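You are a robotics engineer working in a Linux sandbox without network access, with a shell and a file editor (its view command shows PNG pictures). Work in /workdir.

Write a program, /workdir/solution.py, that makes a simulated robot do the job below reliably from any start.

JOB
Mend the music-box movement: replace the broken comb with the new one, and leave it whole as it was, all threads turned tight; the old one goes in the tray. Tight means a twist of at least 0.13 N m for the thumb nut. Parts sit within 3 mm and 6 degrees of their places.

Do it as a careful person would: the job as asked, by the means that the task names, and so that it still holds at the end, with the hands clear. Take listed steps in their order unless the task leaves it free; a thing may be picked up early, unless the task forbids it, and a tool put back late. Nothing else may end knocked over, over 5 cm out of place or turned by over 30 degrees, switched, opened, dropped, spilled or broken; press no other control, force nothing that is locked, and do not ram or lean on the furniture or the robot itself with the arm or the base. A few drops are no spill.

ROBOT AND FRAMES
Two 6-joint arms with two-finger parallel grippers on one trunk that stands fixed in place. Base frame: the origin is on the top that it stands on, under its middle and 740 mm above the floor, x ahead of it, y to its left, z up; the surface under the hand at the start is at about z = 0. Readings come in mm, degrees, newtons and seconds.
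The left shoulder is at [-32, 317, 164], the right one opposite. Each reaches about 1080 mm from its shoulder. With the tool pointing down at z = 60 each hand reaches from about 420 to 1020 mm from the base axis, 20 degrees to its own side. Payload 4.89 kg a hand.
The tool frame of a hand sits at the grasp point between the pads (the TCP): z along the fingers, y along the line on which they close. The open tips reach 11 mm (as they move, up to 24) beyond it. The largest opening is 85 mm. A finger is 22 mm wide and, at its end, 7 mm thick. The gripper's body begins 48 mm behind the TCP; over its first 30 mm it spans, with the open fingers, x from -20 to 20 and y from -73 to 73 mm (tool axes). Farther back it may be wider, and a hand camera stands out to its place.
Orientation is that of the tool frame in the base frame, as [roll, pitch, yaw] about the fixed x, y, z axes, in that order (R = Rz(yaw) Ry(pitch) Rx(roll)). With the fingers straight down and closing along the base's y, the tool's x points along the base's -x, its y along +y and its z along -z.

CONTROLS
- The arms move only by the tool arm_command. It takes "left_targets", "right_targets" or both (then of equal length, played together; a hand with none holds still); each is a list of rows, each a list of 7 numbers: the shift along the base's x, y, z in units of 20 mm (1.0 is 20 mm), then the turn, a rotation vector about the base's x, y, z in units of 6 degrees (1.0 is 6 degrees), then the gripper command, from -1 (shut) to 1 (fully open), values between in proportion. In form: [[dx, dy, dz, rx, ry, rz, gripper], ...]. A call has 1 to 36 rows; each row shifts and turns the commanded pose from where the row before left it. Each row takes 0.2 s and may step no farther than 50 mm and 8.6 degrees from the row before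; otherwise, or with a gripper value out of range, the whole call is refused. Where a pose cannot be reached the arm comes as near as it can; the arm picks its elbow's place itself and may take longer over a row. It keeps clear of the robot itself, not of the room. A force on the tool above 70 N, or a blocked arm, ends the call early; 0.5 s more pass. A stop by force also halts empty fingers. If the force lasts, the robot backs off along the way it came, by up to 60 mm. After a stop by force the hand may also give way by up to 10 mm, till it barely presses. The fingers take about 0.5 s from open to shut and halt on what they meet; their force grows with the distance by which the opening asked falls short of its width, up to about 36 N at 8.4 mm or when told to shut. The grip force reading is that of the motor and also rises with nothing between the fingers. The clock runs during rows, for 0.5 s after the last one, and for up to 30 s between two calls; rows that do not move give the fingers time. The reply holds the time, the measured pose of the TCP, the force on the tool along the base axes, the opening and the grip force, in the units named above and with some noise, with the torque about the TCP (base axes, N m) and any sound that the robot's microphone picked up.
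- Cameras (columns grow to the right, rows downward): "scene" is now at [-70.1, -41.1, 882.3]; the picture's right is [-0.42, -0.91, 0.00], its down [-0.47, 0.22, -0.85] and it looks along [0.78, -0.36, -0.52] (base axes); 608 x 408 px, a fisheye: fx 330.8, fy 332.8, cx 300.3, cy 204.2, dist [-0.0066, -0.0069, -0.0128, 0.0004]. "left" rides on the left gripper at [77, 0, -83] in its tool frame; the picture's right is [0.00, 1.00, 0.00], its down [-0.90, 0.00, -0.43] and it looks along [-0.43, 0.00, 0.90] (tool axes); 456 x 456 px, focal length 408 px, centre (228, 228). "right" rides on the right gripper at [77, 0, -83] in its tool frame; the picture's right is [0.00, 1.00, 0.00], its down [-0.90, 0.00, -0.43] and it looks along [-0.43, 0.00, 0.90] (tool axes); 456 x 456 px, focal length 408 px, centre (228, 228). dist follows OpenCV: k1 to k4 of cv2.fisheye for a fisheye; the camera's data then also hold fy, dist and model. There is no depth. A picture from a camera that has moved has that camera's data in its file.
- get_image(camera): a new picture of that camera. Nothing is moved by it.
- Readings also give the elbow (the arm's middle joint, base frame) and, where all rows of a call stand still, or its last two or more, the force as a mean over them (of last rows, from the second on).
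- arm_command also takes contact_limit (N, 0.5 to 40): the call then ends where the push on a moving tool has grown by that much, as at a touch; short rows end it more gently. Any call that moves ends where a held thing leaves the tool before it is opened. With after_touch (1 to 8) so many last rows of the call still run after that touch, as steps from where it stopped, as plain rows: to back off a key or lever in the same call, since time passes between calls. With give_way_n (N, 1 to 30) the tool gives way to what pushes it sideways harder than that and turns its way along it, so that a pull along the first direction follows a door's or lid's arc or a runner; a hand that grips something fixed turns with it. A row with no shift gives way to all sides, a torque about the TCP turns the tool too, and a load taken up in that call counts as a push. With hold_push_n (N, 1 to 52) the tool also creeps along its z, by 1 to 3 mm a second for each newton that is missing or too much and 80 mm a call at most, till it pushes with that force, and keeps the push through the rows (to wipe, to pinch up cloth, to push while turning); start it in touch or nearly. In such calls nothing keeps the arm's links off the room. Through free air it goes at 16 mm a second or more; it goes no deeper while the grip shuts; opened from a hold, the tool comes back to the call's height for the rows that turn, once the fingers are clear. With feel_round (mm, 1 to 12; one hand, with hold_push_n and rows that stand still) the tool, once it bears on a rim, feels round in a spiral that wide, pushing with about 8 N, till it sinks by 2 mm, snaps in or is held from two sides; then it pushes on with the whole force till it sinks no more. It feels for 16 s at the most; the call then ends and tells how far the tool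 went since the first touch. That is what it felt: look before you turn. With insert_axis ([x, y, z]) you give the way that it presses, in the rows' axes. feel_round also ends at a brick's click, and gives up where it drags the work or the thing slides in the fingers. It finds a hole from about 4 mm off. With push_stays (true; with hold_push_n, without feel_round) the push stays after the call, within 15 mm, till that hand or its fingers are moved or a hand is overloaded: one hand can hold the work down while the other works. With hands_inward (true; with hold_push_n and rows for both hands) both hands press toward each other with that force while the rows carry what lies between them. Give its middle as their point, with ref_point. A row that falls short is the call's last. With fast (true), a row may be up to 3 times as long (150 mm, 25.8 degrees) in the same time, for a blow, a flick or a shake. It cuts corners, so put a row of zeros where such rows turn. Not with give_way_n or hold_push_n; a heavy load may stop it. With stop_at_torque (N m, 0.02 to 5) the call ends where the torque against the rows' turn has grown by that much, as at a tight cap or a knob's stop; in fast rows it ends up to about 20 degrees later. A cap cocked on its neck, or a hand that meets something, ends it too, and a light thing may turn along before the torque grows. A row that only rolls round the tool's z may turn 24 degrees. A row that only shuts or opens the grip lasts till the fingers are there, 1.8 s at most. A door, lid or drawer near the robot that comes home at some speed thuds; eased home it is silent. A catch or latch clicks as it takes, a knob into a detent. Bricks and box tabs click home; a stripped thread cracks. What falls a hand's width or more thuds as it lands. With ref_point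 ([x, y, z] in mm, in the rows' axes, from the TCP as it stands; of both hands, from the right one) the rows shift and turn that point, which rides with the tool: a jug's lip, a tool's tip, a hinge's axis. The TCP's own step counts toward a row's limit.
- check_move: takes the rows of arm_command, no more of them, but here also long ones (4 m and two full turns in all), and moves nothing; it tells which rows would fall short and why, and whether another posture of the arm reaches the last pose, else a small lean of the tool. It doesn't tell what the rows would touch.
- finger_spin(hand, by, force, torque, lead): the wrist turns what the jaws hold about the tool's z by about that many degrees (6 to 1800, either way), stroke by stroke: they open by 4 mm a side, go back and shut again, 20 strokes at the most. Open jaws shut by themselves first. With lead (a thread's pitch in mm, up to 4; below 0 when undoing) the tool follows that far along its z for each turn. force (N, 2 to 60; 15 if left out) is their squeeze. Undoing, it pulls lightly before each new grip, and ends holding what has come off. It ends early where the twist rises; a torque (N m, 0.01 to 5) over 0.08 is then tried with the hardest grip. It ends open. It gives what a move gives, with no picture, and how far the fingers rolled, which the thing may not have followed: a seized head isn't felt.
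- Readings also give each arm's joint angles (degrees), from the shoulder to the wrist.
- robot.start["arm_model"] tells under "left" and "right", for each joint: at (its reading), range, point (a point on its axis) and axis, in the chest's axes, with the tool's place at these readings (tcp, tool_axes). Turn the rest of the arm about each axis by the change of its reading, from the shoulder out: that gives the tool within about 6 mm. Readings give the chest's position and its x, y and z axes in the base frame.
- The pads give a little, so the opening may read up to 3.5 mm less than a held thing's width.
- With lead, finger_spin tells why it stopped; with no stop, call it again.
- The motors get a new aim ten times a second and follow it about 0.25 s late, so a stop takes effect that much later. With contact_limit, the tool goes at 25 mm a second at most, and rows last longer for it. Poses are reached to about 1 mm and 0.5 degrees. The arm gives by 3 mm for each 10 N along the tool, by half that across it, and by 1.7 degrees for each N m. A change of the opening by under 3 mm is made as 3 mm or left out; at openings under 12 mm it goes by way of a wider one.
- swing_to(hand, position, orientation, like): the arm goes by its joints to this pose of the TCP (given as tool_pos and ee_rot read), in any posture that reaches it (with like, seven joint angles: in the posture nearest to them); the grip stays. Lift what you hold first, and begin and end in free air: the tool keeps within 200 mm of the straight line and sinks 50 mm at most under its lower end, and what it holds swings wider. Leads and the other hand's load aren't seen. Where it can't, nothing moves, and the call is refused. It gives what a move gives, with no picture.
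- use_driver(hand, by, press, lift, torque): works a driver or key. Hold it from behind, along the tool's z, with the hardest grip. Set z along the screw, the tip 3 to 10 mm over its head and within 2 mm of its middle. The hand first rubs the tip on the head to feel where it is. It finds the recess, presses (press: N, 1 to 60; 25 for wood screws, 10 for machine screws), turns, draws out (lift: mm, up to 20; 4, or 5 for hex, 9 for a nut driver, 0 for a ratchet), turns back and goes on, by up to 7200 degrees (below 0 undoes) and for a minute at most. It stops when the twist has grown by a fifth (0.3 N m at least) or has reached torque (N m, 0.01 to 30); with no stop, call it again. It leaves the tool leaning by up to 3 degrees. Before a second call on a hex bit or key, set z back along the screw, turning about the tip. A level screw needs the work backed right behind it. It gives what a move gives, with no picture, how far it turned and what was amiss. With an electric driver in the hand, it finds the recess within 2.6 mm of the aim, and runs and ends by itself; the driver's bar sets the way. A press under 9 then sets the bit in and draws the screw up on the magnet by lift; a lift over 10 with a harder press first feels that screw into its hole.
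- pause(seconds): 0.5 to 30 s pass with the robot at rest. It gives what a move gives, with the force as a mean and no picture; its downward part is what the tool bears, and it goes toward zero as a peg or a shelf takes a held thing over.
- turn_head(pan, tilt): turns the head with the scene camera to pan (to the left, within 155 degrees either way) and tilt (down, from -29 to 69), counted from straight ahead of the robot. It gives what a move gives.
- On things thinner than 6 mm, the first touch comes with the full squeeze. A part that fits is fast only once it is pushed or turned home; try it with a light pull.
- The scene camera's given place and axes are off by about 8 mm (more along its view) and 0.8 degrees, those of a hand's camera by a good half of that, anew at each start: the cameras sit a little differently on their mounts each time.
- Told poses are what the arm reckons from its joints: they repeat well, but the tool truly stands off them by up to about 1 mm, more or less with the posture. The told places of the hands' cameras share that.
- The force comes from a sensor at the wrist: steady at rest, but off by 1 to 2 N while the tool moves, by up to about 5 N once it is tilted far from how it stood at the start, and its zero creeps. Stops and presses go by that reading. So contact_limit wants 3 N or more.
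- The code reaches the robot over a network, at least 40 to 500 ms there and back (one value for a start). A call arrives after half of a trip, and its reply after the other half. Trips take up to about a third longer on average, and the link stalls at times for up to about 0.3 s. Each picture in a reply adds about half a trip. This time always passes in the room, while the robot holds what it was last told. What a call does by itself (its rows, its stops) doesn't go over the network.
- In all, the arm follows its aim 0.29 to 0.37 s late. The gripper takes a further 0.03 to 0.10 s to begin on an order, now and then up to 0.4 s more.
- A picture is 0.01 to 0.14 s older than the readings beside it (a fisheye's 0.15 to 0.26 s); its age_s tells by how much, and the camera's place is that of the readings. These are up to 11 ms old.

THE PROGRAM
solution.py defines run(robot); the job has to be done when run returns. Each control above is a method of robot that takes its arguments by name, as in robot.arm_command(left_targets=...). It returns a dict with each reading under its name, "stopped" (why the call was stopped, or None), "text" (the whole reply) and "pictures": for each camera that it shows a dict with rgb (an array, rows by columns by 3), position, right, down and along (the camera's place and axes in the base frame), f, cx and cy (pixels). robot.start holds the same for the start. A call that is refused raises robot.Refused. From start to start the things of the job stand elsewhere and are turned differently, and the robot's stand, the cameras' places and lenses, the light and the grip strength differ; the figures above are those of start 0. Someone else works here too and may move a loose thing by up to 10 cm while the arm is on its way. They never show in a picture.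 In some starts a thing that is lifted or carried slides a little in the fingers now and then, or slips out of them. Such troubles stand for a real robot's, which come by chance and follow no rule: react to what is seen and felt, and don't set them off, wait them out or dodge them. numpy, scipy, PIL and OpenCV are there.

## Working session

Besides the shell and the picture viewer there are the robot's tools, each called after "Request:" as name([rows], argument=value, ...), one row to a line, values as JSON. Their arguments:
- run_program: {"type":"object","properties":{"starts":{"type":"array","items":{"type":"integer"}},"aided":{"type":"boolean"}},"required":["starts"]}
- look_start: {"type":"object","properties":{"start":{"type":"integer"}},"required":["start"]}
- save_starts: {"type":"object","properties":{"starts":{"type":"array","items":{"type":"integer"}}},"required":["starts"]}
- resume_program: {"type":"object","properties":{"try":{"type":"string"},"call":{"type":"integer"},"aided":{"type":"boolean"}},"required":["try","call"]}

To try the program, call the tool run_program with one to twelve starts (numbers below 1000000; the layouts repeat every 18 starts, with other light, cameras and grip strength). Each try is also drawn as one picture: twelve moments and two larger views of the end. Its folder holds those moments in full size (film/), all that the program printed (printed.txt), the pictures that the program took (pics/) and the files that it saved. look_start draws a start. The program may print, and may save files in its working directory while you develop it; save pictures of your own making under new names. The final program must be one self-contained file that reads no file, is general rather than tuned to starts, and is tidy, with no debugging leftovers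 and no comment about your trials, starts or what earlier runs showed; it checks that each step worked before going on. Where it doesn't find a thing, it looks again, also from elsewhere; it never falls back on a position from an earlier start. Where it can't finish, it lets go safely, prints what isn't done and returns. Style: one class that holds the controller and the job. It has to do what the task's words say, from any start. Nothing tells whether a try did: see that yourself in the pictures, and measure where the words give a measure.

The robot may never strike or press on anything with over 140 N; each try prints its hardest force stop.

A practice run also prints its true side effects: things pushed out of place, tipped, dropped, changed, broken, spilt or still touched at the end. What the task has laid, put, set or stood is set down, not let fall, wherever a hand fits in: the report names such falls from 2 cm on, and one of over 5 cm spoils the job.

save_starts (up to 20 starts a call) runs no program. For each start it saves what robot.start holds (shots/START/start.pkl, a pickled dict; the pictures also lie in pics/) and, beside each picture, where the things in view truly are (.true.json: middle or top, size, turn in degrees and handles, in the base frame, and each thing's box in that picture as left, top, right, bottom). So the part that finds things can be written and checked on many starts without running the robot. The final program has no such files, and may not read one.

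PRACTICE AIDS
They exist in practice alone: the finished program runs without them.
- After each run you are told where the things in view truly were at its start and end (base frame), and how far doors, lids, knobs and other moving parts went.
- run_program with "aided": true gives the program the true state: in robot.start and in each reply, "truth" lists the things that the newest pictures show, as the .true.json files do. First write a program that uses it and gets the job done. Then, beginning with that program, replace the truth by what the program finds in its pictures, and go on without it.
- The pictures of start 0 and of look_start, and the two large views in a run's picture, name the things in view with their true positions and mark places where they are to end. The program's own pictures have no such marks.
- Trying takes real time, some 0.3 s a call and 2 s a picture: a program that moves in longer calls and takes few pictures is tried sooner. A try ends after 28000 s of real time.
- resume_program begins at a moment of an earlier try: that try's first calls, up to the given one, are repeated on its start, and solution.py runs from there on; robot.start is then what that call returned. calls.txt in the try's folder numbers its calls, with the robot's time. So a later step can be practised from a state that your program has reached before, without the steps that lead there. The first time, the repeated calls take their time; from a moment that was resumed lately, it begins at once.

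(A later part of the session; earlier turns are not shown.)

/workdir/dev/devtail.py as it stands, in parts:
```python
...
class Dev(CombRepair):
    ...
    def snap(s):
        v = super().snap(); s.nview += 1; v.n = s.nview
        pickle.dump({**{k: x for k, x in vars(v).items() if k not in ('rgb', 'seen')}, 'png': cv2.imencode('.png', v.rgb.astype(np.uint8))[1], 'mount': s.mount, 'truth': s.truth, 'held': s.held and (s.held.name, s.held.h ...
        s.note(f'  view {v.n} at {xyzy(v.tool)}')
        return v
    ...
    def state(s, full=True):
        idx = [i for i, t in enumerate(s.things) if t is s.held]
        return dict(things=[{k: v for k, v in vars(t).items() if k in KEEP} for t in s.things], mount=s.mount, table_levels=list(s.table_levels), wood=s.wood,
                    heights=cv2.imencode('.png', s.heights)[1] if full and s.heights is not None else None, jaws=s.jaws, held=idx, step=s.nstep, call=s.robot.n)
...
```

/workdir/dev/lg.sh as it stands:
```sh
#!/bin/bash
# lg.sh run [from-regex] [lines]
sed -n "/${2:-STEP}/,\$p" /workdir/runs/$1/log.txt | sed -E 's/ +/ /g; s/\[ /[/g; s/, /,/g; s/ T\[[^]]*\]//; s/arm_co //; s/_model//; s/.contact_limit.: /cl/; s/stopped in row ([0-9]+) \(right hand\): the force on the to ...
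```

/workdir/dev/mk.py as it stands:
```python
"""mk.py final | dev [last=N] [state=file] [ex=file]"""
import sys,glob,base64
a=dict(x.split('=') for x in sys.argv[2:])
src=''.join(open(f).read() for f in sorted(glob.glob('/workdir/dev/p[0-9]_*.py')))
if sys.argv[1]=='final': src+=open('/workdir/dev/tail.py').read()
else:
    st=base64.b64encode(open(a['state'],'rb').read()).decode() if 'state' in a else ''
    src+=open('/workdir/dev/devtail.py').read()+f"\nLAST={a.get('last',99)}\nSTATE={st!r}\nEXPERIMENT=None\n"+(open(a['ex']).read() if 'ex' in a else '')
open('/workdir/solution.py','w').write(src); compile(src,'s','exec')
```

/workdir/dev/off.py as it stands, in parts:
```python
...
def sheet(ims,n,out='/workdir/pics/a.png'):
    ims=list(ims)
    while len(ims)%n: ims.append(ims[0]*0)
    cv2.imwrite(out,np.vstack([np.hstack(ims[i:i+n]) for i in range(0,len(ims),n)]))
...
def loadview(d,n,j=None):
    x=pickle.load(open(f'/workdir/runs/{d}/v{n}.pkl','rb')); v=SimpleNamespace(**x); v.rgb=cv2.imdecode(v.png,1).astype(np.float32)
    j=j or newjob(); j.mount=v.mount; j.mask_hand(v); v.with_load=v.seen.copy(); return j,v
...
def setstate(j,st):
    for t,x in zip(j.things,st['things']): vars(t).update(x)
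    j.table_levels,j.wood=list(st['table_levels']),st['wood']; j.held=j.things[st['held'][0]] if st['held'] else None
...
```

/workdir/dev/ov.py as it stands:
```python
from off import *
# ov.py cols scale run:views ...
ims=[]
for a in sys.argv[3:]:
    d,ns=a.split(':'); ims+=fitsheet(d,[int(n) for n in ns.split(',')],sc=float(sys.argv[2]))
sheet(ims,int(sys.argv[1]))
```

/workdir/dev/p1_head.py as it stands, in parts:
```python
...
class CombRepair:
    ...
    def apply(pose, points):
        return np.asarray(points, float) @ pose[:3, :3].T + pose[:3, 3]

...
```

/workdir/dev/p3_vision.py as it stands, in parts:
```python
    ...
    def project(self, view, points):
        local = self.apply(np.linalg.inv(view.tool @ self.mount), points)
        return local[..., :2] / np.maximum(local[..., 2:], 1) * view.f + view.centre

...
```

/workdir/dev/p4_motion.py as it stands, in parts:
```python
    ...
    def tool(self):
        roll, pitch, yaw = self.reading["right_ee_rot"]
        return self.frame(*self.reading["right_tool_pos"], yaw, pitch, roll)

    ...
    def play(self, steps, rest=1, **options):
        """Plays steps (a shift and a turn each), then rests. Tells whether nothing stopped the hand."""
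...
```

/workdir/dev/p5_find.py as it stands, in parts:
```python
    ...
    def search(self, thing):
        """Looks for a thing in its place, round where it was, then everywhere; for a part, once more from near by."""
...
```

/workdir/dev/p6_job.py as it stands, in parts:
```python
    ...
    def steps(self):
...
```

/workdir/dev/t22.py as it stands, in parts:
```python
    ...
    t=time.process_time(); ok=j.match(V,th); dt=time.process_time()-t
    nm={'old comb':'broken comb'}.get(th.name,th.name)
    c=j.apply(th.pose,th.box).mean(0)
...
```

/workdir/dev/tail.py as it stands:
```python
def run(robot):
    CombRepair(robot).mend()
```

View /workdir/runs/015_start2/film.png

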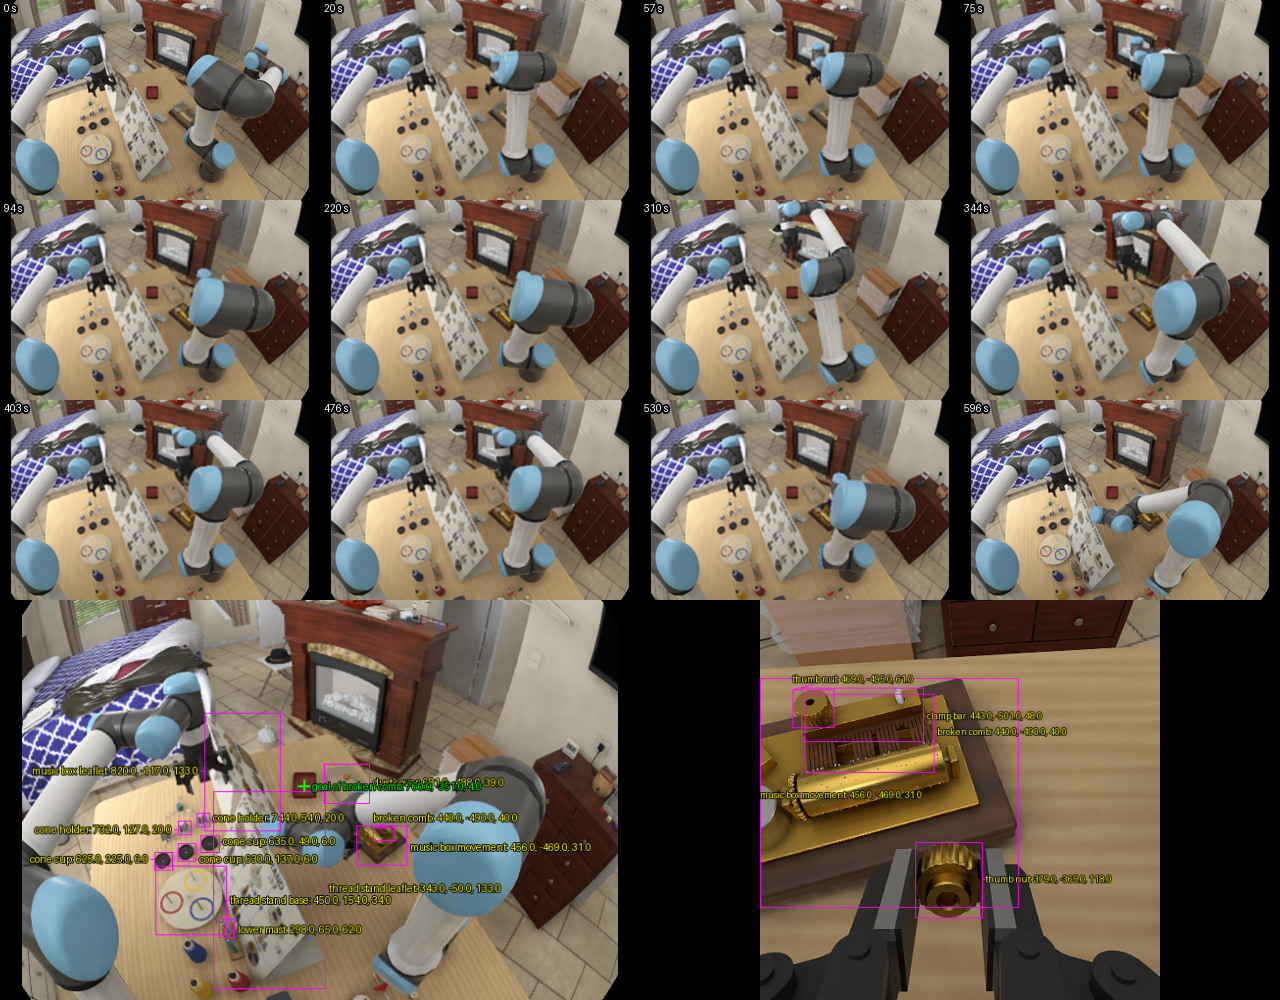

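```bash
cd /workdir/dev && grep -n "True best" ../runs/015_start2/log.txt | tail -2 | cut -c1-120; n=$(grep -n "True best" ../runs/015_start2/log.txt | tail -1 | cut -d: -f1); tail -n +$n ../runs/015_start2/log.txt | sed -E 's/ +/ /g; s/ T\[[^]]*\]//; s/arm_co //' | grep -v '^ view' | cut -c1-170 | head -22; echo; echo ==25; ./lg.sh 015_start25 INJECT 400 150 | grep -v "^ fit\|^ hold" | awk '/STEP 3/{exit} {print}' | tail -n +6 | head -90
```

```text
351:    match [95, 96] thumb nut True best 0.97 (3s) [ 416.94 -355.84   -0.23    0.  ] tilt 0
356:    match [97, 98] thumb nut True best 0.78 (4s) [ 417.21 -355.7    15.15   -0.15] tilt 174
 match [97, 98] thumb nut True best 0.78 (4s) [ 417.21 -355.7 15.15 -0.15] tilt 174
 grip thumb nut jaws 36 at [-1.98 -0.36 -7.89] yaw -0 lean 0
 #229 t568.3 [417.7, -355.9, 118.5] [-179.7, -0.1, -179.7] F[0.3, -0.4, -0.1] o36.0 g0.0 
 fit v99 nut_model -> [ 417.45 -355.76 15.15 0.01] q 0.76 moved [-0.24 -0.05 0.03 -0.16]
 #231 t572.4 [419.4, -355.6, 51.4] [179.9, -0.1, 180.0] F[0.0, 0.0, -0.1] o36.0 g0.0 {'contact_limit': 6} 
 fit v100 nut_model -> [ 417.79 -356. 15.15 0.29] q 0.63 moved [-0.34 -0.25 0.04 -0.28]
 #233 t574.0 [419.1, -356.6, 42.5] [179.9, -0.1, -179.5] F[0.2, -0.7, -0.3] o36.0 g0.0 {'contact_limit': 6} 
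 #234 t577.7 [418.8, -356.7, 23.3] [-179.9, 0.3, -179.5] F[0.6, -0.4, -0.1] o36.0 g0.2 {'contact_limit': 4} 
 feel left 0.08
 #235 t579.5 [419.0, -356.2, 24.1] [-179.9, 0.3, -179.6] F[0.3, -0.2, 2.9] o21.5 g29.9 
 fit v101 nut_model -> [ 418.09 -356.02 15.16 0.43] q 0.61 moved [-0.31 -0.03 0.03 -0.05]
 hold [0.94 0.19 8.94] was [1.25 0.22 8.94] turn [-0. -0. -0.05]
 #237 t581.7 [418.8, -356.6, 34.9] [-179.9, 0.3, -179.5] F[0.0, -0.6, -0.9] o21.5 g29.9 
 spot thumb nut [ 368. -320. -0.23 90. ]
 #238 t583.8 [418.4, -356.5, 118.5] [-179.9, 0.3, -179.5] F[0.5, -0.5, -1.4] o21.5 g29.5 
 #239 t586.9 [378.9, -354.5, 119.4] [-170.2, -45.8, -112.8] F[0.3, -1.2, 0.5] o21.5 g29.5 STOP stopped in row 13 (right hand): the arm was blocked; the commanded pose is 
TROUBLE RuntimeError('the hand was stopped: stopped in row 13 (right hand): the arm was blocked; the commanded pose is now the measured one')
 spot thumb nut [ 368. -320. -0.23 90. ]
 #240 t588.2 [383.2, -352.6, 125.2] [-170.4, -47.9, -107.4] F[-0.3, -1.2, 0.4] o21.5 g30.2 STOP stopped in row 3 (right hand): the arm was blocked (hand on something outs
 spot thumb nut [ 368. -320. -0.23 90. ]
 #241 t589.3 [383.0, -352.3, 125.4] [-171.2, -48.6, -105.6] F[0.1, -1.2, 0.8] o21.5 g29.5 STOP stopped in row 3 (right hand): the arm was blocked (hand on something outsi
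 spot thumb nut [ 368. -320. -0.23 90. ]

==25
STEP 2 undoing a thumb nut call 49
 grip thumb nut jaws 36 at [0. 0. 26.5] yaw -15 lean 0
 #50 [613.9,-383.5,118.2] [180.0,-0.1,164.8] F[0.0,-0.1,-0.5] o36.1 g0.1 
 #52 [559.6,-355.5,289.8] [-179.9,-25.4,179.6] F[-1.9,-1.3,0.9] o36.1 g0.1 
 #54 [659.7,-356.0,289.7] [-179.9,-25.4,-179.9] F[-2.6,-0.7,1.3] o36.1 g0.1 
 match [15,16] thumb nut True best 0.86 (4s) [473.34 -350.16 11.31 103.78] tilt 90
 #56 [436.5,-341.8,131.0] [179.9,-0.1,-180.0] F[-0.1,-0.2,0.6] o36.1 g0.0 
 #58 [497.3,-342.9,130.2] [179.9,-0.2,-179.9] F[-0.7,0.3,-0.1] o36.1 g0.0 
 match [17,18] thumb nut True best 0.76 (4s) [472.85 -350.49 11.31 105.58] tilt 90
 grip thumb nut jaws 36 at [-17.31 0. 22.38] yaw -74 lean 25
 #60 [455.0,-288.8,118.4] [179.8,24.7,105.5] F[2.6,-1.9,2.8] o36.1 g0.2 
 #62 [462.3,-319.4,52.3] [-179.7,25.5,109.3] F[2.6,0.3,1.0] o36.1 g0.1 {cl6} 
 #64 [462.3,-320.6,44.6] [-179.9,25.0,109.7] F[3.0,-1.0,1.3] o36.1 g0.1 {cl6} 
 #65 [464.3,-325.7,33.7] [-179.8,25.0,109.2] F[2.4,0.0,2.7] o36.1 g0.6 {cl4} STOP touch r11
 feel left 5.74
TROUBLE RuntimeError("something is in the hand's way")
STEP 2 undoing a thumb nut call 65
 #66 [451.6,-288.9,117.8] [-179.9,25.0,109.2] F[2.4,-1.1,0.7] o36.1 g0.0 
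 grip thumb nut jaws 36 at [-19. -0. 11.] yaw 109 lean 0
 #67 [451.8,-288.6,117.9] [179.7,-0.2,-160.9] F[-0.1,0.5,0.2] o36.1 g0.0 
 #68 [468.3,-339.2,117.8] [-179.9,0.2,-70.6] F[0.4,0.0,-0.3] o36.1 g0.0 
 #70 [471.0,-339.7,57.2] [179.9,-0.3,-70.6] F[-0.2,0.1,0.9] o36.1 g0.0 {cl6} 
 #72 [470.9,-339.9,48.6] [-180.0,0.2,-69.6] F[0.5,-0.2,0.3] o36.1 g0.0 {cl6} 
 #73 [470.7,-340.1,40.7] [-180.0,0.2,-69.2] F[-0.7,-0.2,0.9] o36.1 g0.4 {cl4} STOP touch r8
 feel left 10.39
TROUBLE RuntimeError("something is in the hand's way")
STEP 2 undoing a thumb nut call 73
 #74 [470.8,-340.5,118.3] [-179.9,0.2,-69.2] F[-0.1,0.3,0.1] o36.1 g0.0 
 grip thumb nut jaws 36 at [-17.31 0. 22.38] yaw -69 lean 25
 #75 [471.0,-340.5,118.0] [179.9,0.0,-159.5] F[-0.1,0.2,-0.5] o36.1 g0.0 
 #76 [452.3,-290.4,118.2] [180.0,24.8,110.7] F[2.7,-0.7,1.3] o36.1 g0.1 
 #78 [462.3,-318.2,51.6] [-179.7,25.1,111.9] F[2.9,-0.6,1.2] o36.1 g0.0 {cl6} 
 #80 [463.6,-321.7,45.0] [-179.9,24.7,111.8] F[2.8,-0.7,1.4] o36.1 g0.1 {cl6} 
 #81 [465.4,-325.6,33.1] [179.8,25.3,111.2] F[2.7,0.1,2.5] o36.1 g0.0 {cl4} STOP touch r12
 feel left 4.99
TROUBLE RuntimeError("something is in the hand's way")
STEP 2 undoing a thumb nut call 81
 #82 [449.9,-288.2,118.4] [179.8,25.3,111.2] F[2.6,-0.7,1.3] o36.1 g0.0 
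 grip thumb nut jaws 36 at [-17.31 -0. 22.38] yaw -69 lean 25
 #83 [451.4,-289.3,117.1] [-179.9,24.7,111.3] F[2.1,-0.7,1.3] o36.1 g0.0 
 #85 [461.9,-317.9,52.8] [179.9,25.2,112.6] F[1.9,-0.5,1.7] o36.1 g0.1 {cl6} 
 #87 [463.4,-321.2,44.8] [179.9,25.2,112.1] F[2.5,-1.0,1.9] o36.1 g0.1 {cl6} 
 #88 [464.9,-326.2,32.6] [179.9,25.2,112.1] F[2.4,0.0,1.8] o36.1 g0.0 {cl4} STOP touch r12
 feel left 4.43
TROUBLE RuntimeError("something is in the hand's way")
STEP 2 undoing a thumb nut call 88
 #89 [449.6,-289.0,118.0] [-179.9,24.7,112.2] F[3.1,-0.7,1.3] o36.1 g0.1 
 grip thumb nut jaws 36 at [-17.31 -0. 22.38] yaw -68 lean 25
 #90 [450.7,-289.8,117.8] [-179.7,25.1,112.8] F[2.9,-0.8,1.7] o36.1 g0.1 
 #92 [462.8,-317.2,52.3] [179.8,25.3,112.6] F[3.0,-0.3,2.1] o36.1 g0.1 {cl6} 
 #94 [463.3,-321.0,44.6] [-179.8,24.7,112.3] F[2.4,-0.8,1.8] o36.1 g0.1 {cl6} 
 #95 [466.6,-327.1,32.1] [179.7,24.8,112.1] F[2.6,0.0,1.5] o36.1 g0.0 {cl4} STOP touch r12
 feel left 3.36
 #96 [467.0,-326.9,34.5] [179.6,25.0,112.0] F[2.5,0.1,6.8] o20.0 g37.4 
 #98 [466.3,-326.9,43.6] [179.7,24.8,112.1] F[2.2,-0.4,0.3] o19.6 g37.5 
 spot thumb nut [808. -488. 0.31 60. ]
 #99 [453.2,-295.6,118.6] [179.7,24.8,112.1] F[2.2,-0.5,1.0] o19.6 g37.8 
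 #100 [791.4,-518.3,118.9] [179.8,-54.7,-119.8] F[2.3,-4.1,2.9] o19.6 g37.5 
 #101 [789.9,-518.3,41.9] [179.8,-54.7,-119.8] F[2.0,-3.5,3.9] o19.6 g38.1 {cl4} 
 #102 [789.8,-518.3,30.6] [-179.7,-55.1,-120.3] F[2.6,-3.4,3.5] o19.6 g38.1 {cl4} STOP touch r11
 feel left 4.55
 #103 [789.7,-518.3,30.5] [-179.7,-55.1,-120.3] F[2.3,-3.5,3.5] o36.3 g0.1 
 #104 [799.9,-500.4,44.3] [-179.7,-55.1,-120.3] F[2.0,-3.8,3.6] o36.3 g0.0 
 grip thumb nut jaws 36 at [0. -0. 26.5] yaw -16 lean 0
 #105 [842.0,-424.9,105.3] [-179.9,-54.8,-119.7] F[2.2,-3.5,3.8] o36.3 g0.1 
 #106 [841.6,-423.4,106.2] [-179.8,-54.8,-119.7] F[2.5,-4.0,3.3] o36.3 g0.1 
 #107 [612.1,-381.4,118.6] [-179.9,-0.3,164.1] F[0.2,0.4,0.2] o36.3 g0.1 
 #109 [640.1,-534.4,290.1] [179.9,-25.3,180.0] F[-2.3,-0.7,0.6] o36.3 g0.1 
 #111 [740.5,-534.8,289.9] [180.0,-25.3,180.0] F[-1.6,-0.9,0.3] o36.3 g0.0 
 match [31,32] thumb nut True best 0.99 (3s) [778.79 -534.55 0.4 -10.16] tilt 0
 #113 [743.3,-534.5,128.6] [-179.8,-0.2,-180.0] F[0.3,0.1,0.4] o36.3 g0.0 
 #115 [804.3,-533.9,126.4] [-179.7,-0.2,-179.9] F[-1.1,-0.7,0.5] o36.3 g0.0 
 match [33,34] thumb nut True best 0.95 (4s) [778.91 -534.35 0.4 3.2 ] tilt 0
```

```bash
cd /workdir/dev && for f in ../runs/01[2345]_start*/log.txt; do python3 - $f <<'EOF'
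import sys,re
L=open(sys.argv[1]).read().split('\n')
for i,l in enumerate(L):
    if l.startswith('TROUBLE') and ('slipped' in l or 'slid' in l) and 'INJECT' not in ''.join(L[i-6:i]):
        calls=[re.search(r't([\d.]+) (\[.*?\])',x) for x in L[max(0,i-14):i] if x.startswith('  #')]
        step=[x for x in L[:i] if x.startswith('STEP')][-1].split()[1]
        print(sys.argv[1][8:-8],'step',step,l[22:60],' '.join(f"{m[1]}{[round(v) for v in eval(m[2])]}" for m in calls[-4:] if m).replace(', ',','))
EOF
done; ls ../runs | grep -c '01[2345]_'
```

```text
012_start1 step 5 the old comb slipped out of the finger 556.2[552,-419,57] 558.4[553,-418,48] 560.1[553,-418,48] 563.7[552,-419,78]
012_start6 step 10 the dust cover has slid in the fingers 1163.7[552,-412,100] 1166.6[551,-411,89] 1168.5[551,-412,89] 1170.6[551,-412,109]
012_start6 step 10 the dust cover has slid in the fingers 1200.3[549,-411,101] 1203.2[549,-412,91] 1205.1[549,-412,91] 1207.3[549,-412,110]
012_start9 step 1 the dust cover slipped out of the fing 73.1[611,-479,119] 74.9[610,-479,170] 78.5[392,-576,170] 81.2[392,-576,127]
013_start1 step 4 the clamp bar slipped out of the finge 536.0[547,-425,91] 537.5[547,-425,118] 539.2[612,-358,119] 540.8[612,-358,118]
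013_start1 step 6 the new comb slipped out of the finger 659.7[388,-416,25] 661.4[388,-416,25] 664.5[388,-416,54] 666.5[388,-416,54]
013_start12 step 7 the clamp bar has slid in the fingers' 678.1[475,-276,38] 680.6[475,-276,28] 682.2[475,-276,28] 684.5[475,-276,53]
013_start12 step 7 the clamp bar has slid in the fingers' 714.0[476,-276,38] 716.7[476,-276,28] 718.3[476,-276,28] 720.6[476,-276,53]
013_start13 step 9 the thumb nut has slid in the fingers' 888.9[700,-509,39] 890.7[700,-508,35] 892.2[700,-508,35] 894.6[700,-508,60]
013_start17 step 7 the clamp bar has slid in the fingers' 720.0[512,-453,38] 722.8[511,-453,27] 724.4[511,-453,27] 726.9[511,-453,52]
013_start17 step 9 the thumb nut slipped out of the finge 964.8[598,-505,27] 967.0[598,-504,39] 968.6[598,-504,116] 970.3[598,-504,117]
014_start21 step 3 the thumb nut slipped out of the finge 553.2[740,-361,118] 557.9[845,-464,118] 561.7[845,-464,40] 563.2[845,-464,40]
014_start8 step 1 the dust cover slipped out of the fing 69.6[597,-414,108] 71.7[597,-414,116] 73.5[597,-414,171] 75.4[597,-414,170]
015_start26 step 4 the clamp bar slipped out of the finge 562.0[574,-441,72] 564.5[573,-441,92] 565.5[573,-442,118] 567.0[574,-442,118]
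015_start27 step 3 the thumb nut slipped out of the finge 639.6[664,-356,24] 642.0[664,-356,36] 643.7[663,-357,113] 645.5[663,-357,113]
015_start27 step 3 the thumb nut slipped out of the finge 920.6[773,-486,60] 925.4[768,-485,37] 927.0[768,-485,34] 928.7[768,-485,34]
48
```

```bash
cd /workdir/dev && cat > t25.py <<'EOF'
from off import *
ims=[]
for spec in sys.argv[1:]:
    d,ns=spec.split(':')
    for n in ns.split(','):
        j,v=loadview(d,int(n)); setstate(j,v.state); th=j.steps()[v.state['step']][2]; nm={'old comb':'broken comb'}.get(th.name,th.name)
        known=[j.apply(t.pose,t.box).mean(0) for t in j.things if t.name==th.name and t is not th]
        T=[t for t in v.truth if t['name']==nm and all(np.linalg.norm(k-t['centre'])>8 for k in known)]
        if not T: print(spec,n,'no truth'); continue
        c=j.project(v,np.array(T[0]['centre'],float)); dist=np.linalg.norm((v.tool@j.mount)[:3,3]-T[0]['centre'])
        h=max(45,th.room[0]*1.5)*v.f/dist; sc=200/h
        im=cv2.resize(v.rgb[:,:,::-1].astype(np.uint8),None,fx=sc,fy=sc,interpolation=cv2.INTER_CUBIC)
        im=cv2.getRectSubPix(im,(400,400),tuple(float(x) for x in (c+.5)*sc)); cv2.putText(im,f"{d} v{n} tilt {T[0]['tilt']} d{dist:.0f}",(3,14),0,.45,(255,255,255)); ims.append(im)
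sheet(ims,4)
EOF
python3 t25.py 015_start14:22,23 015_start15:26,27 015_start16:18,19 015_start2:14,15 015_start3:30,31 015_start21:16 015_start23:37 015_start26:41,42 014_start11:22,23
```

```text
(no output)
```

View /workdir/pics/a.png

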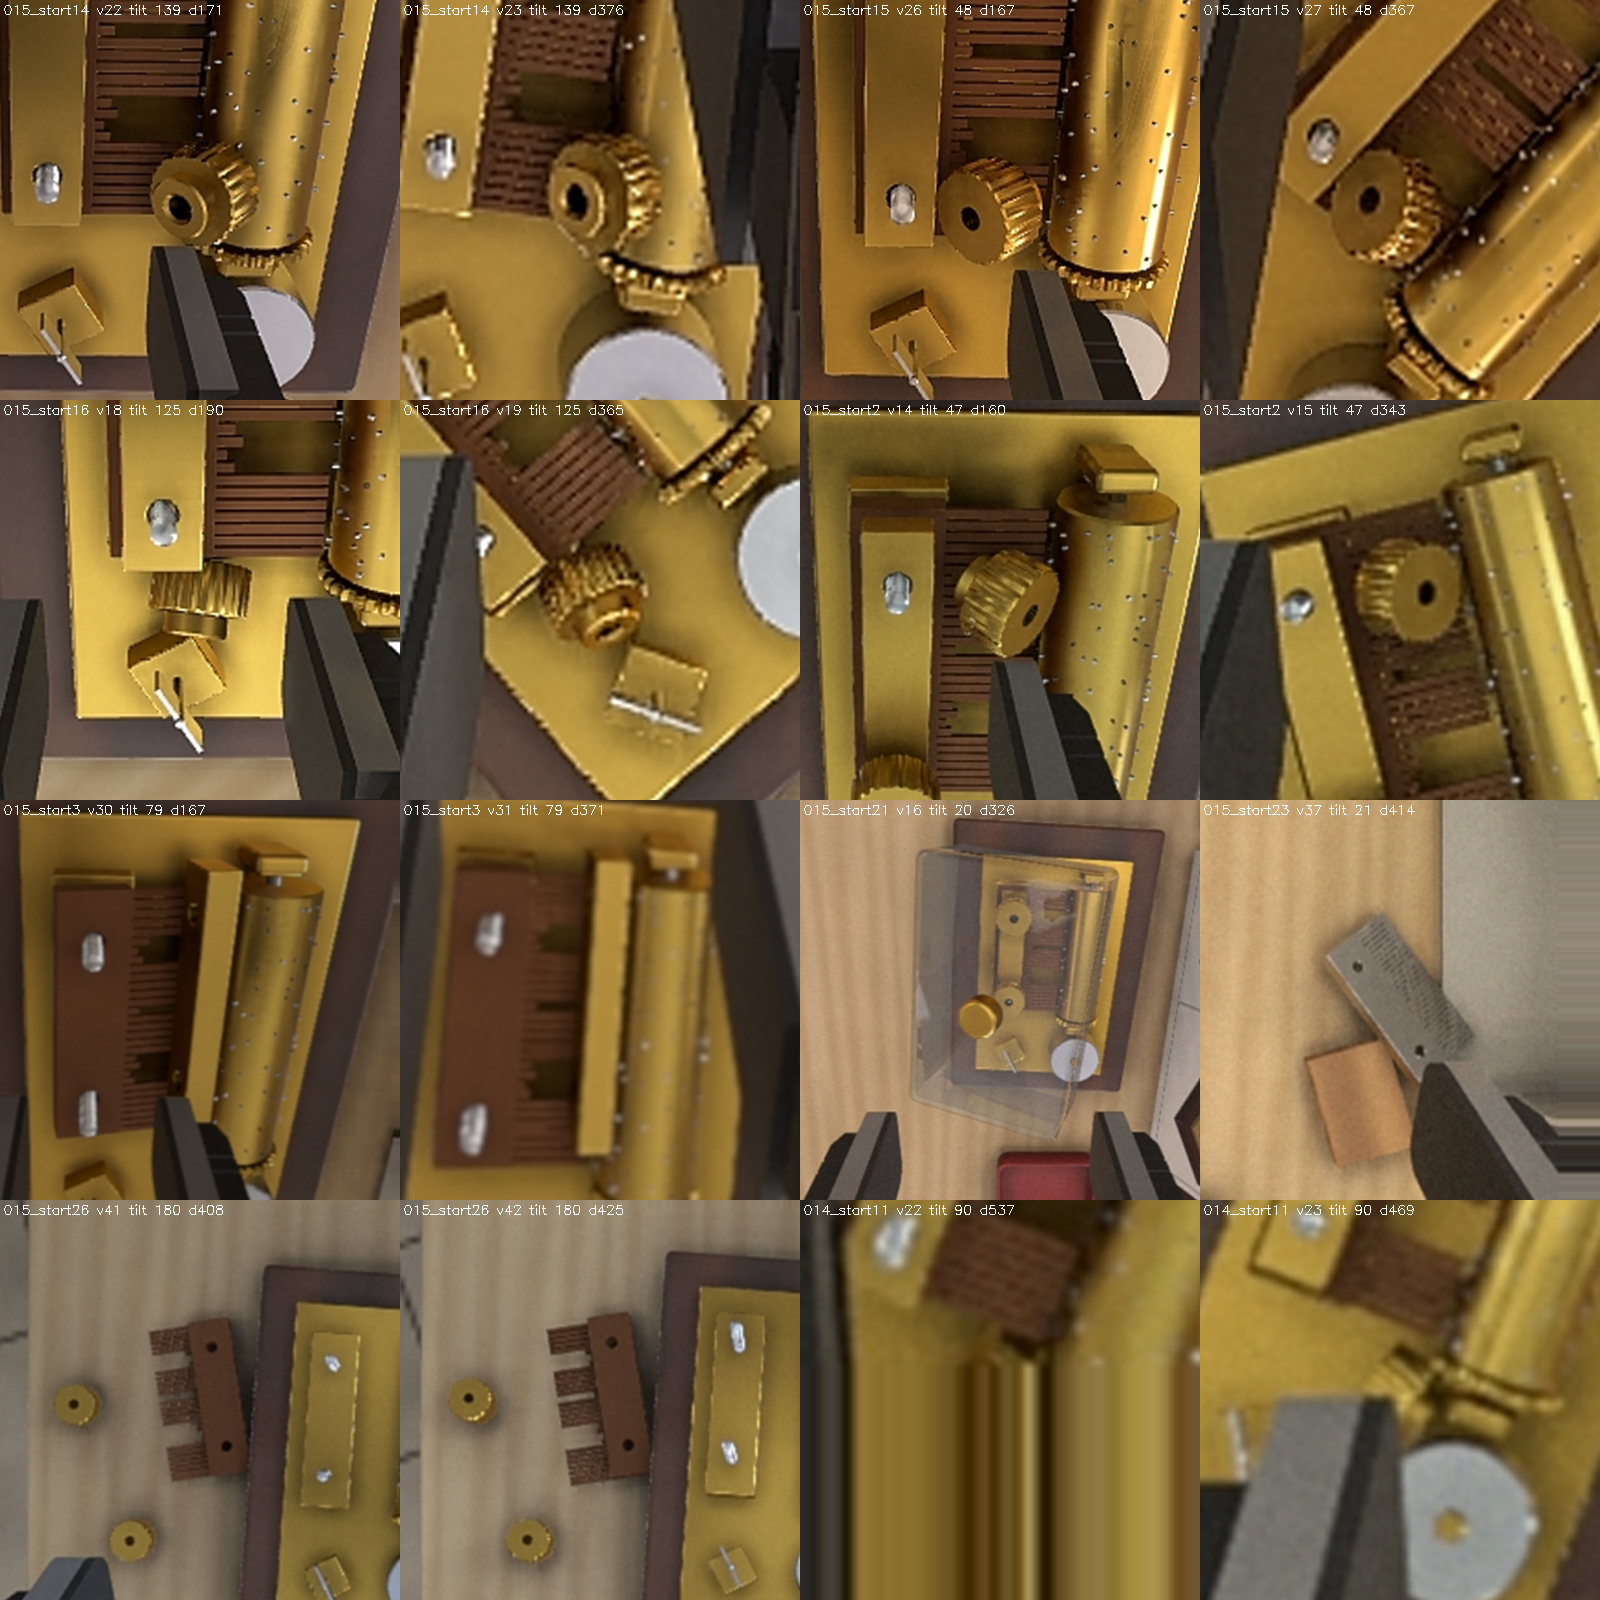

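```bash
cd /workdir/dev && grep "match\|TROUBLE\|INJECT\|grip\|spot\|feel left\|fit v.*nut" ../runs/015_start27/log.txt | sed -n '/INJECT/,$p' | sed -E 's/ +/ /g; s/ moved.*//; s/thumb nut //; s/RuntimeError//; s/nut_model ->//' | grep -v "False\|jaws 36 at .0. 0. 26.5. yaw -3" | cut -c1-100 | head -75
```

```text
INJECT thumb nut
TROUBLE ('the slipped out of the fingers')
 grip jaws 36 at [-0. 0. 26.5] yaw -31 lean 0
 fit v18  [ 600.83 -507.02 52.42 -31.71] q 0.08
 match [21, 22, 23] True best 0.84 (1s) [ 604.05 -489.31 0.39 0. ] tilt 0
 match [26, 27, 28] True best 0.75 (3s) [ 604.03 -496.22 0.39 0. ] tilt 0
 match [29, 30] True best 0.74 (1s) [ 606.69 -482.23 42.12 4.77] tilt 1
 grip jaws 36 at [ 0.07 0.07 31. ] yaw 50 lean 1
 fit v31  [ 606.77 -482.22 42.12 4.67] q 0.62
 fit v32  [ 606.43 -482.17 42.12 4.57] q 0.85
 feel left 0.08
 fit v33  [ 606.61 -481.99 42.12 4.59] q 0.67
 spot [ 664. -356. 0.39 -0. ]
 feel left 6.02
 fit v34  [ 662.18 -357. 0.39 -39.85] q 0.48
TROUBLE ('the does not stand where it was put')
 grip jaws 36 at [ 0. -0. 26.5] yaw -32 lean 0
 fit v35  [ 600.77 -506.96 53.18 -31.68] q 0.14
 match [36, 37] True best 0.99 (3s) [ 664.73 -356.2 16.32 12.44] tilt 178
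 match [38, 39] True best 0.88 (4s) [ 663.66 -356.39 15.25 -0.04] tilt 175
 grip jaws 36 at [-1.55 -0.15 -7.94] yaw -0 lean 0
 fit v40  [ 663.24 -356.48 15.25 -0.22] q 0.87
 fit v41  [ 663.05 -356.44 15.25 0.25] q 0.77
 feel left 0.91
 fit v42  [ 663.14 -355.55 15.25 0.31] q 0.58
 spot [ 836. -488. 0.39 -0. ]
TROUBLE ('the slipped out of the fingers')
 grip jaws 36 at [ 0. 0. 26.5] yaw -32 lean 0
 fit v43  [ 600.53 -507.11 52.92 -31.65] q 0.02
 match [44, 45] True best 0.99 (2s) [ 663.18 -345.38 17.24 0.86] tilt 179
 match [46, 47] True best 0.77 (4s) [ 662.36 -345.9 15.46 0.12] tilt 175
 grip jaws 36 at [-1.64 0.24 -7.93] yaw -0 lean 0
 fit v48  [ 662.12 -346.33 15.46 0.13] q 0.76
 fit v49  [ 661.39 -345.91 15.46 -0.51] q 0.70
 feel left 0.20
 fit v50  [ 661.59 -346.1 15.46 -0.5 ] q 0.55
 spot [ 836. -488. 0.39 -0. ]
 feel left -5.61
 grip jaws 36 at [ 0. 0. 26.5] yaw -32 lean 0
 fit v51  [ 600.87 -507.02 53.55 -31.66] q 0.02
 match [52, 53] True best 0.91 (3s) [ 743.19 -474.29 18.25 -0.21] tilt 176
 match [54, 55] True best 0.79 (6s) [ 743.26 -474.59 15.62 2.63] tilt 175
 grip jaws 36 at [-1.6 -0.2 -7.93] yaw -0 lean 0
 fit v56  [ 743.16 -474.41 15.62 2.8 ] q 0.77
 fit v57  [ 742.47 -474.53 15.62 3.25] q 0.66
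 feel left -0.86
 fit v58  [ 742.84 -475.04 15.63 3.37] q 0.49
 spot [ 836. -488. 0.39 -0. ]
 feel left -21.66
 grip jaws 36 at [ 0. -0. 26.5] yaw -32 lean 0
 fit v59  [ 600.78 -507.32 52.8 -31.68] q 0.02
 match [60, 61] True best 0.91 (3s) [ 745.43 -487.6 14.48 0.01] tilt 179
 match [62, 63] True best 0.95 (6s) [ 665.56 -489.08 64.29 -0.02] tilt 3
 grip jaws 36 at [ 0.69 0. 26.48] yaw -0 lean 1
 fit v64  [ 665.56 -489.08 64.29 -0.02] q 0.00
 grip jaws 36 at [ 0. -0. 26.5] yaw -32 lean 0
 fit v65  [ 600.75 -507.18 52.73 -31.68] q 0.04
 match [66, 67] True best 0.93 (4s) [ 745.07 -486.95 15.17 -0.05] tilt 177
 match [68, 69] True best 0.95 (6s) [ 666.96 -489.03 58.84 0. ] tilt 3
 grip jaws 36 at [ 0.74 -0. 26.48] yaw 0 lean 0
 fit v70  [ 666.96 -489.03 58.84 0. ] q 0.00
 grip jaws 36 at [ 0. -0. 26.5] yaw -32 lean 0
 fit v71  [ 600.79 -507.1 53.27 -31.67] q 0.04
 match [72, 73] True best 0.96 (3s) [ 743.95 -487.29 17.04 -0.69] tilt 176
 match [74, 75] True best 0.95 (5s) [ 666.33 -489.11 63.19 -0.01] tilt 4
 grip jaws 36 at [ 1.09 -0. 26.46] yaw -0 lean 0
 fit v76  [ 666.33 -489.11 63.19 -0.01] q 0.00
TROUBLE ('the is not found')
 grip jaws 36 at [ 0. 0. 26.5] yaw -32 lean 0
 fit v77  [ 601.03 -506.78 54.09 -31.66] q 0.00
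 match [78, 79] True best 0.99 (3s) [ 744.58 -487.39 16.57 -2.2 ] tilt 178
 match [80, 81] True best 0.95 (5s) [ 666.29 -489.11 63.13 -0.04] tilt 4
 grip jaws 36 at [ 1.16 0. 26.46] yaw -0 lean 1
 fit v82  [ 666.29 -489.11 63.13 -0.04] q 0.00
 grip jaws 36 at [-0. 0. 26.5] yaw -32 lean 0
```

```bash
cd /workdir/dev && n=$(grep -n "not between" ../runs/015_start24/log.txt | cut -d: -f1); sed -n "$((n-26)),$((n+3))p" ../runs/015_start24/log.txt | sed -E 's/ +/ /g; s/arm_co //' | grep -v '^ view' | cut -c1-260; grep "match\|TROUBLE" ../runs/015_start24/log.txt | sed -n '/not between/,$p' | grep -v False | cut -c1-110
```

```text
 #229 t872.8 [713.3, -465.2, 42.1] [-179.9, 0.1, 177.6] F[0.1, -0.4, -0.2] T[0.08, 0.02, 0.01] o36.0 g0.1 {'contact_limit': 6} 
 #230 t876.0 [712.3, -465.2, 24.9] [-179.9, -0.4, 178.0] F[0.1, 0.4, -0.3] T[-0.06, 0.03, 0.01] o36.0 g0.0 {'contact_limit': 4} 
 feel left -1.25
 #231 t877.8 [712.3, -465.2, 25.0] [-179.9, -0.4, 178.0] F[0.1, 0.2, -0.1] T[-0.04, 0.02, 0.0] o21.3 g31.8 
 fit v65 nut_model -> [ 712.35 -465.19 -0.35 -2.05] q 0.95 moved [-0.29 -0.05 -0. -0. ]
 hold [-0.27 0.04 25.35] was [-0.57 0.1 25.35] turn [-0. 0. 0.]
 #233 t880.3 [712.2, -465.2, 37.1] [-179.9, -0.4, 178.0] F[-0.4, 0.2, -0.9] T[-0.02, -0.05, -0.01] o21.3 g31.5 
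 #234 t882.5 [712.5, -465.2, 118.7] [-179.9, -0.5, 178.0] F[0.4, -1.2, -0.8] T[0.17, 0.05, 0.0] o21.3 g31.0 
 #235 t886.2 [713.2, -373.3, 117.1] [-179.7, 0.1, -84.4] F[0.5, -0.8, -0.4] T[0.13, 0.05, 0.01] o21.3 g31.9 
 fit v66 movement_model -> [ 757. -339.3 -0.37 5.65] q 0.97 moved [-0.89 0.87 0. -0.01]
 fit v66 plate_model -> [ 756.84 -339.06 -1.1 5.67] q 0.97 moved [-0.14 0.25 -0.74 0.02]
 fit v66 shape -> [ 757.12 -339.49 -0.37 5.73] q 0.92 moved [ 0.1 -0.21 0. 0.09]
 #237 t888.1 [713.5, -372.1, 112.0] [179.9, -0.2, -83.9] F[0.3, -0.3, -0.4] T[0.05, 0.04, 0.01] o21.3 g31.5 {'contact_limit': 6} 
 fit v67 nut_model -> [ 713.3 -371.94 86.65 95.97] q 0.95 moved [ 0.01 0.05 -0. -0. ]
 hold [-0.29 0.09 25.35] was [-0.27 0.04 25.35] turn [-0. -0. 0.]
 fit v67 movement_model -> [ 757.21 -339.48 -0.37 5.68] q 0.98 moved [ 0.09 0. 0. -0.05]
 fit v67 plate_model -> [ 757.21 -339.48 -0.37 5.68] q 0.98 moved [-0. 0. 0. 0.]
 fit v67 shape -> [ 757.23 -339.64 -0.37 5.81] q 0.91 moved [ 0. -0.16 0. 0.13]
 #239 t890.7 [713.3, -371.9, 89.8] [-179.8, -0.6, -83.9] F[0.4, -0.1, -0.1] T[0.01, 0.05, 0.01] o21.3 g31.9 {'contact_limit': 6} 
 #240 t892.7 [713.4, -372.4, 83.4] [-179.9, -0.7, -84.0] F[-1.3, -1.5, -0.5] T[-0.02, 0.1, 0.0] o21.3 g31.8 {'contact_limit': 4} STOP stopped in row 6 (right hand): the force on the tool changed by as much as was asked; the commanded pose now lies on the row's
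 feel left 8.41
 #241 finger t913.2 [713.3, -371.8, 85.0] [-179.2, -0.2, -154.5] F[0.2, -0.5, 0.0] T[0.07, 0.02, 0.01] o0.0 g25.9 {'force': 30, 'by': 1800, 'lead': 0.8, 'torque': 0.2} STOP the grip shut on nothing
 fingers rolled: 250.0 | strokes: 2
TROUBLE RuntimeError('the thumb nut is not between the fingers')
STEP 8 tightening a thumb nut call 241
 grip thumb nut jaws 36 at [-0. 0. 26.5] yaw 6 lean 0
 #242 t915.2 [712.7, -370.7, 118.1] [-179.2, -0.2, -154.5] F[0.6, -0.1, -0.4] T[0.02, 0.08, 0.0] o36.0 g0.1 
TROUBLE RuntimeError('the thumb nut is not between the fingers')
    match [69, 70] thumb nut True best 0.71 (1s) [ 753.62 -342.95   43.22    0.04] tilt 3
    match [71, 72] thumb nut True best 0.69 (1s) [ 752.93 -343.44   42.05   -0.16] tilt 2
    match [75, 76] thumb nut True best 0.83 (1s) [ 753.46 -343.39   42.56    0.  ] tilt 2
    match [79, 80, 81] thumb nut True best 0.83 (3s) [ 757.82 -341.78   26.42   -0.  ] tilt 1
    match [84, 85, 86] thumb nut True best 0.90 (1s) [ 756.38 -344.3    32.18    0.01] tilt 1
    match [89, 90, 91] thumb nut True best 0.70 (3s) [ 751.47 -346.58   54.93   -0.07] tilt 3
TROUBLE RuntimeError('the thumb nut is not to be seen')
    match [95, 96] thumb nut True best 0.83 (1s) [ 753.62 -343.56   40.97    0.33] tilt 1
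    match [99, 100, 101] thumb nut True best 0.88 (3s) [ 757.54 -342.04   27.26    0.01] tilt 1
    match [104, 105, 106] thumb nut True best 0.86 (3s) [ 756.32 -344.38   32.42   -0.02] tilt 2
    match [109, 110, 111] thumb nut True best 0.70 (3s) [ 751.13 -346.89   55.03   -0.21] tilt 2
TROUBLE RuntimeError('the thumb nut is not to be seen')
    match [115, 116] thumb nut True best 0.77 (1s) [ 753.42 -343.55   42.99   -0.  ] tilt 2
    match [117, 118] thumb nut True best 0.67 (1s) [ 752.85 -343.53   42.57   -0.03] tilt 2
    match [121, 122] thumb nut True best 0.83 (1s) [ 753.95 -343.26   38.74    0.05] tilt 1
    match [125, 126, 127] thumb nut True best 0.83 (3s) [ 757.62 -341.87   26.34    0.01] tilt 1
    match [130, 131, 132] thumb nut True best 0.84 (1s) [ 756.44 -344.6    30.23    0.04] tilt 3
    match [135, 136, 137] thumb nut True best 0.76 (3s) [ 753.87 -343.21   41.04   -0.01] tilt 0
    match [138, 139] thumb nut True best 0.66 (1s) [ 752.84 -343.09   42.51   -8.43] tilt 2
TROUBLE RuntimeError('the thumb nut is not where it was')
    match [152, 153] thumb nut True best 0.99 (4s) [ 737.56 -522.89   -0.36  -12.41] tilt 0
    match [154, 155] thumb nut True best 0.99 (4s) [ 737.06 -522.85   -0.36   -2.14] tilt 0
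```

```bash
cd /workdir/dev && cat > t26.py <<'EOF'
import glob,re,sys
import numpy as np
R=[]
for f in sorted(sum([glob.glob(f'../runs/{b}_start*/log.txt') for b in sys.argv[1:]],[])):
    L=open(f).read().split('\n')
    for i,l in enumerate(L):
        if 'finger' in l and "'by': 1800" in l and 'feel left' in L[i-1]:
            left=float(L[i-1].split()[-1])-3; F=eval(re.search(r' F(\[.*?\])',L[i-2])[1]); p=eval(re.search(r'(\[.*?\])',L[i-2])[1])
            hold=[x for x in L[i-14:i] if 'hold [' in x]
            h=np.array(re.search(r'hold \[(.*?)\]',hold[-1])[1].split(),float) if hold else np.zeros(3)
            R.append((left,f[8:-8],F,p[2],h,L[i+1].strip()[:44],l.split('STOP')[-1][:30] if 'STOP' in l else ''))
for r in sorted(R,key=lambda r:r[0]): print(f'{r[0]:.2f} {r[1]} F{r[2]} z{r[3]} hold{r[4]} {r[6]}')
EOF
python3 t26.py 013 014 015; python3 ov.py 2 1.6 015_start24:65,67
```

```text
4.35 013_start12 F[0.5, -0.4, -1.6] z84.2 hold[-0.84  0.06 26.43] 
4.39 014_start5 F[0.4, -0.4, 0.2] z83.7 hold[-0.06 -0.04 25.73] 
4.45 013_start13 F[-0.2, -0.6, 0.4] z84.3 hold[ 0.06 -0.   27.07] 
4.47 013_start1 F[0.3, 0.1, -1.7] z84.9 hold[-0.11  0.05 27.05] 
4.50 015_start24 F[1.1, 0.1, 1.1] z83.8 hold[-0.19  0.84 26.66] 
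4.50 015_start24 F[0.3, -0.3, 0.4] z92.4 hold[-4.380e+00  1.000e-02  3.524e+01] 
4.56 013_start1 F[-0.1, -0.2, -1.7] z85.3 hold[-0.14  0.08 27.41] 
4.56 013_start7 F[1.4, 0.0, 0.9] z84.2 hold[-1.900e-01 -1.000e-02  2.687e+01] 
4.57 013_start9 F[0.7, 0.2, -1.6] z84.9 hold[-0.1   0.06 26.89] 
4.60 014_start20 F[0.2, -0.8, -2.3] z85.6 hold[-4.000e-01 -1.000e-02  2.753e+01] 
4.60 014_start8 F[0.5, 0.2, -0.2] z85.1 hold[ 0.9   0.08 27.36] 
4.62 013_start17 F[0.7, -0.1, -0.9] z83.4 hold[-0.28  0.04 25.62] 
4.64 014_start6 F[-0.4, 0.3, 0.2] z85.4 hold[7.40e-01 1.00e-02 2.67e+01] 
4.65 013_start9 F[0.9, 0.7, -1.9] z84.0 hold[ 0.1  -0.03 25.89] 
4.65 014_start20 F[0.6, -0.2, -2.2] z85.3 hold[ 0.21  0.05 27.17] 
4.68 014_start6 F[-0.1, 0.2, 0.1] z85.7 hold[-0.58  0.05 26.96] 
4.70 015_start25 F[-0.3, 0.5, 0.3] z85.1 hold[4.9e-01 1.0e-02 2.7e+01] 
4.70 015_start25 F[0.2, 0.1, 0.7] z85.0 hold[ 0.34  0.04 26.9 ] 
4.72 013_start17 F[-0.2, 0.6, 1.3] z84.5 hold[ 0.37 -0.05 26.6 ] 
4.77 013_start10 F[0.3, -0.5, -2.6] z84.2 hold[-0.14 -0.12 26.82] 
4.78 013_start0 F[-0.8, -0.2, 1.6] z83.8 hold[ 0.1   0.09 26.02] 
4.78 013_start12 F[0.5, 0.0, -1.8] z85.2 hold[-1.000e-02  9.000e-02  2.702e+01] 
4.79 013_start0 F[-0.1, -0.5, 1.1] z84.6 hold[-0.1  0.  26.8] 
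4.87 014_start5 F[0.9, -0.5, 0.4] z85.5 hold[ 0.28  0.06 27.11] 
5.04 013_start10 F[0.8, -0.7, -2.0] z84.3 hold[-0.66 -0.1  26.74] 
5.25 013_start13 F[-0.5, -0.4, 0.8] z84.6 hold[-7.800e-01  2.000e-02  2.663e+01] 
5.41 015_start24 F[-1.3, -1.5, -0.5] z83.4 hold[-0.29  0.09 25.35]  the grip shut on nothing
6.01 013_start7 F[0.2, -0.2, -0.3] z86.2 hold[ 0.51  0.07 27.42] 
6.30 014_start8 F[-0.5, -0.5, 1.1] z85.8 hold[ 0.28 -0.11 26.36] 
```

View /workdir/pics/a.png

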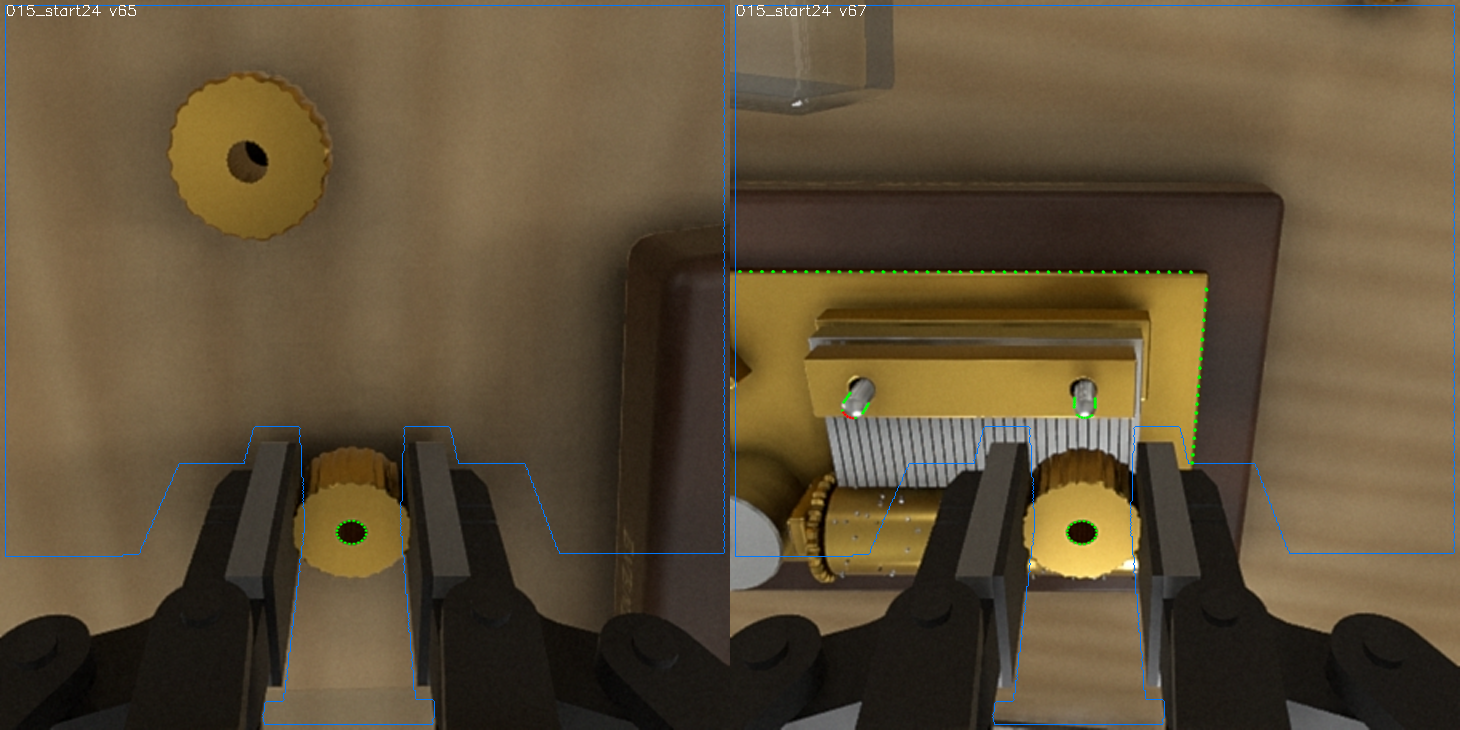

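```bash
cd /workdir/dev && sed -n '238,243p' ../runs/015_start24/calls.txt | cut -c1-160; cat > ex7.py <<'EOF'
def EXPERIMENT(j):
    j.jaws = 0.0
    def show(tag): r = j.reading; print(tag, r['right_tool_pos'], r['right_ee_rot'], r['right_wrist_force'], r['right_ft_torque'], r['right_opening'], r['stopped'], [(t['centre'], t['tilt']) for t in r.get('truth') or [] if t['name'] == 'thumb nut'])
    show('start'); j.play([], rest=3); show('rest'); j.snap(); print([(t['centre'], t['tilt']) for t in j.truth if t['name'] == 'thumb nut'])
    j.play([], rest=8, hold_push_n=6, give_way_n=1); show('push+give'); j.play([], rest=3); show('rest'); j.snap()
    j.play([], rest=2, hold_push_n=6, feel_round=2); show('feel_round'); print(j.reading['text'][-400:]); j.play([], rest=3); show('rest'); j.snap()
    j.reading = j.robot.finger_spin(hand='right', force=30, by=720, lead=.8, torque=.2); show('spin'); j.snap(); print([(t['centre'], t['tilt']) for t in j.truth if t['name'] == 'thumb nut'])
EOF
python3 mk.py dev ex=ex7.py
```

```text
238 888.4 s get_image
239 890.7 s arm_command
240 892.7 s arm_command
241 913.2 s finger_spin
242 915.2 s arm_command
243 916.9 s arm_command
```

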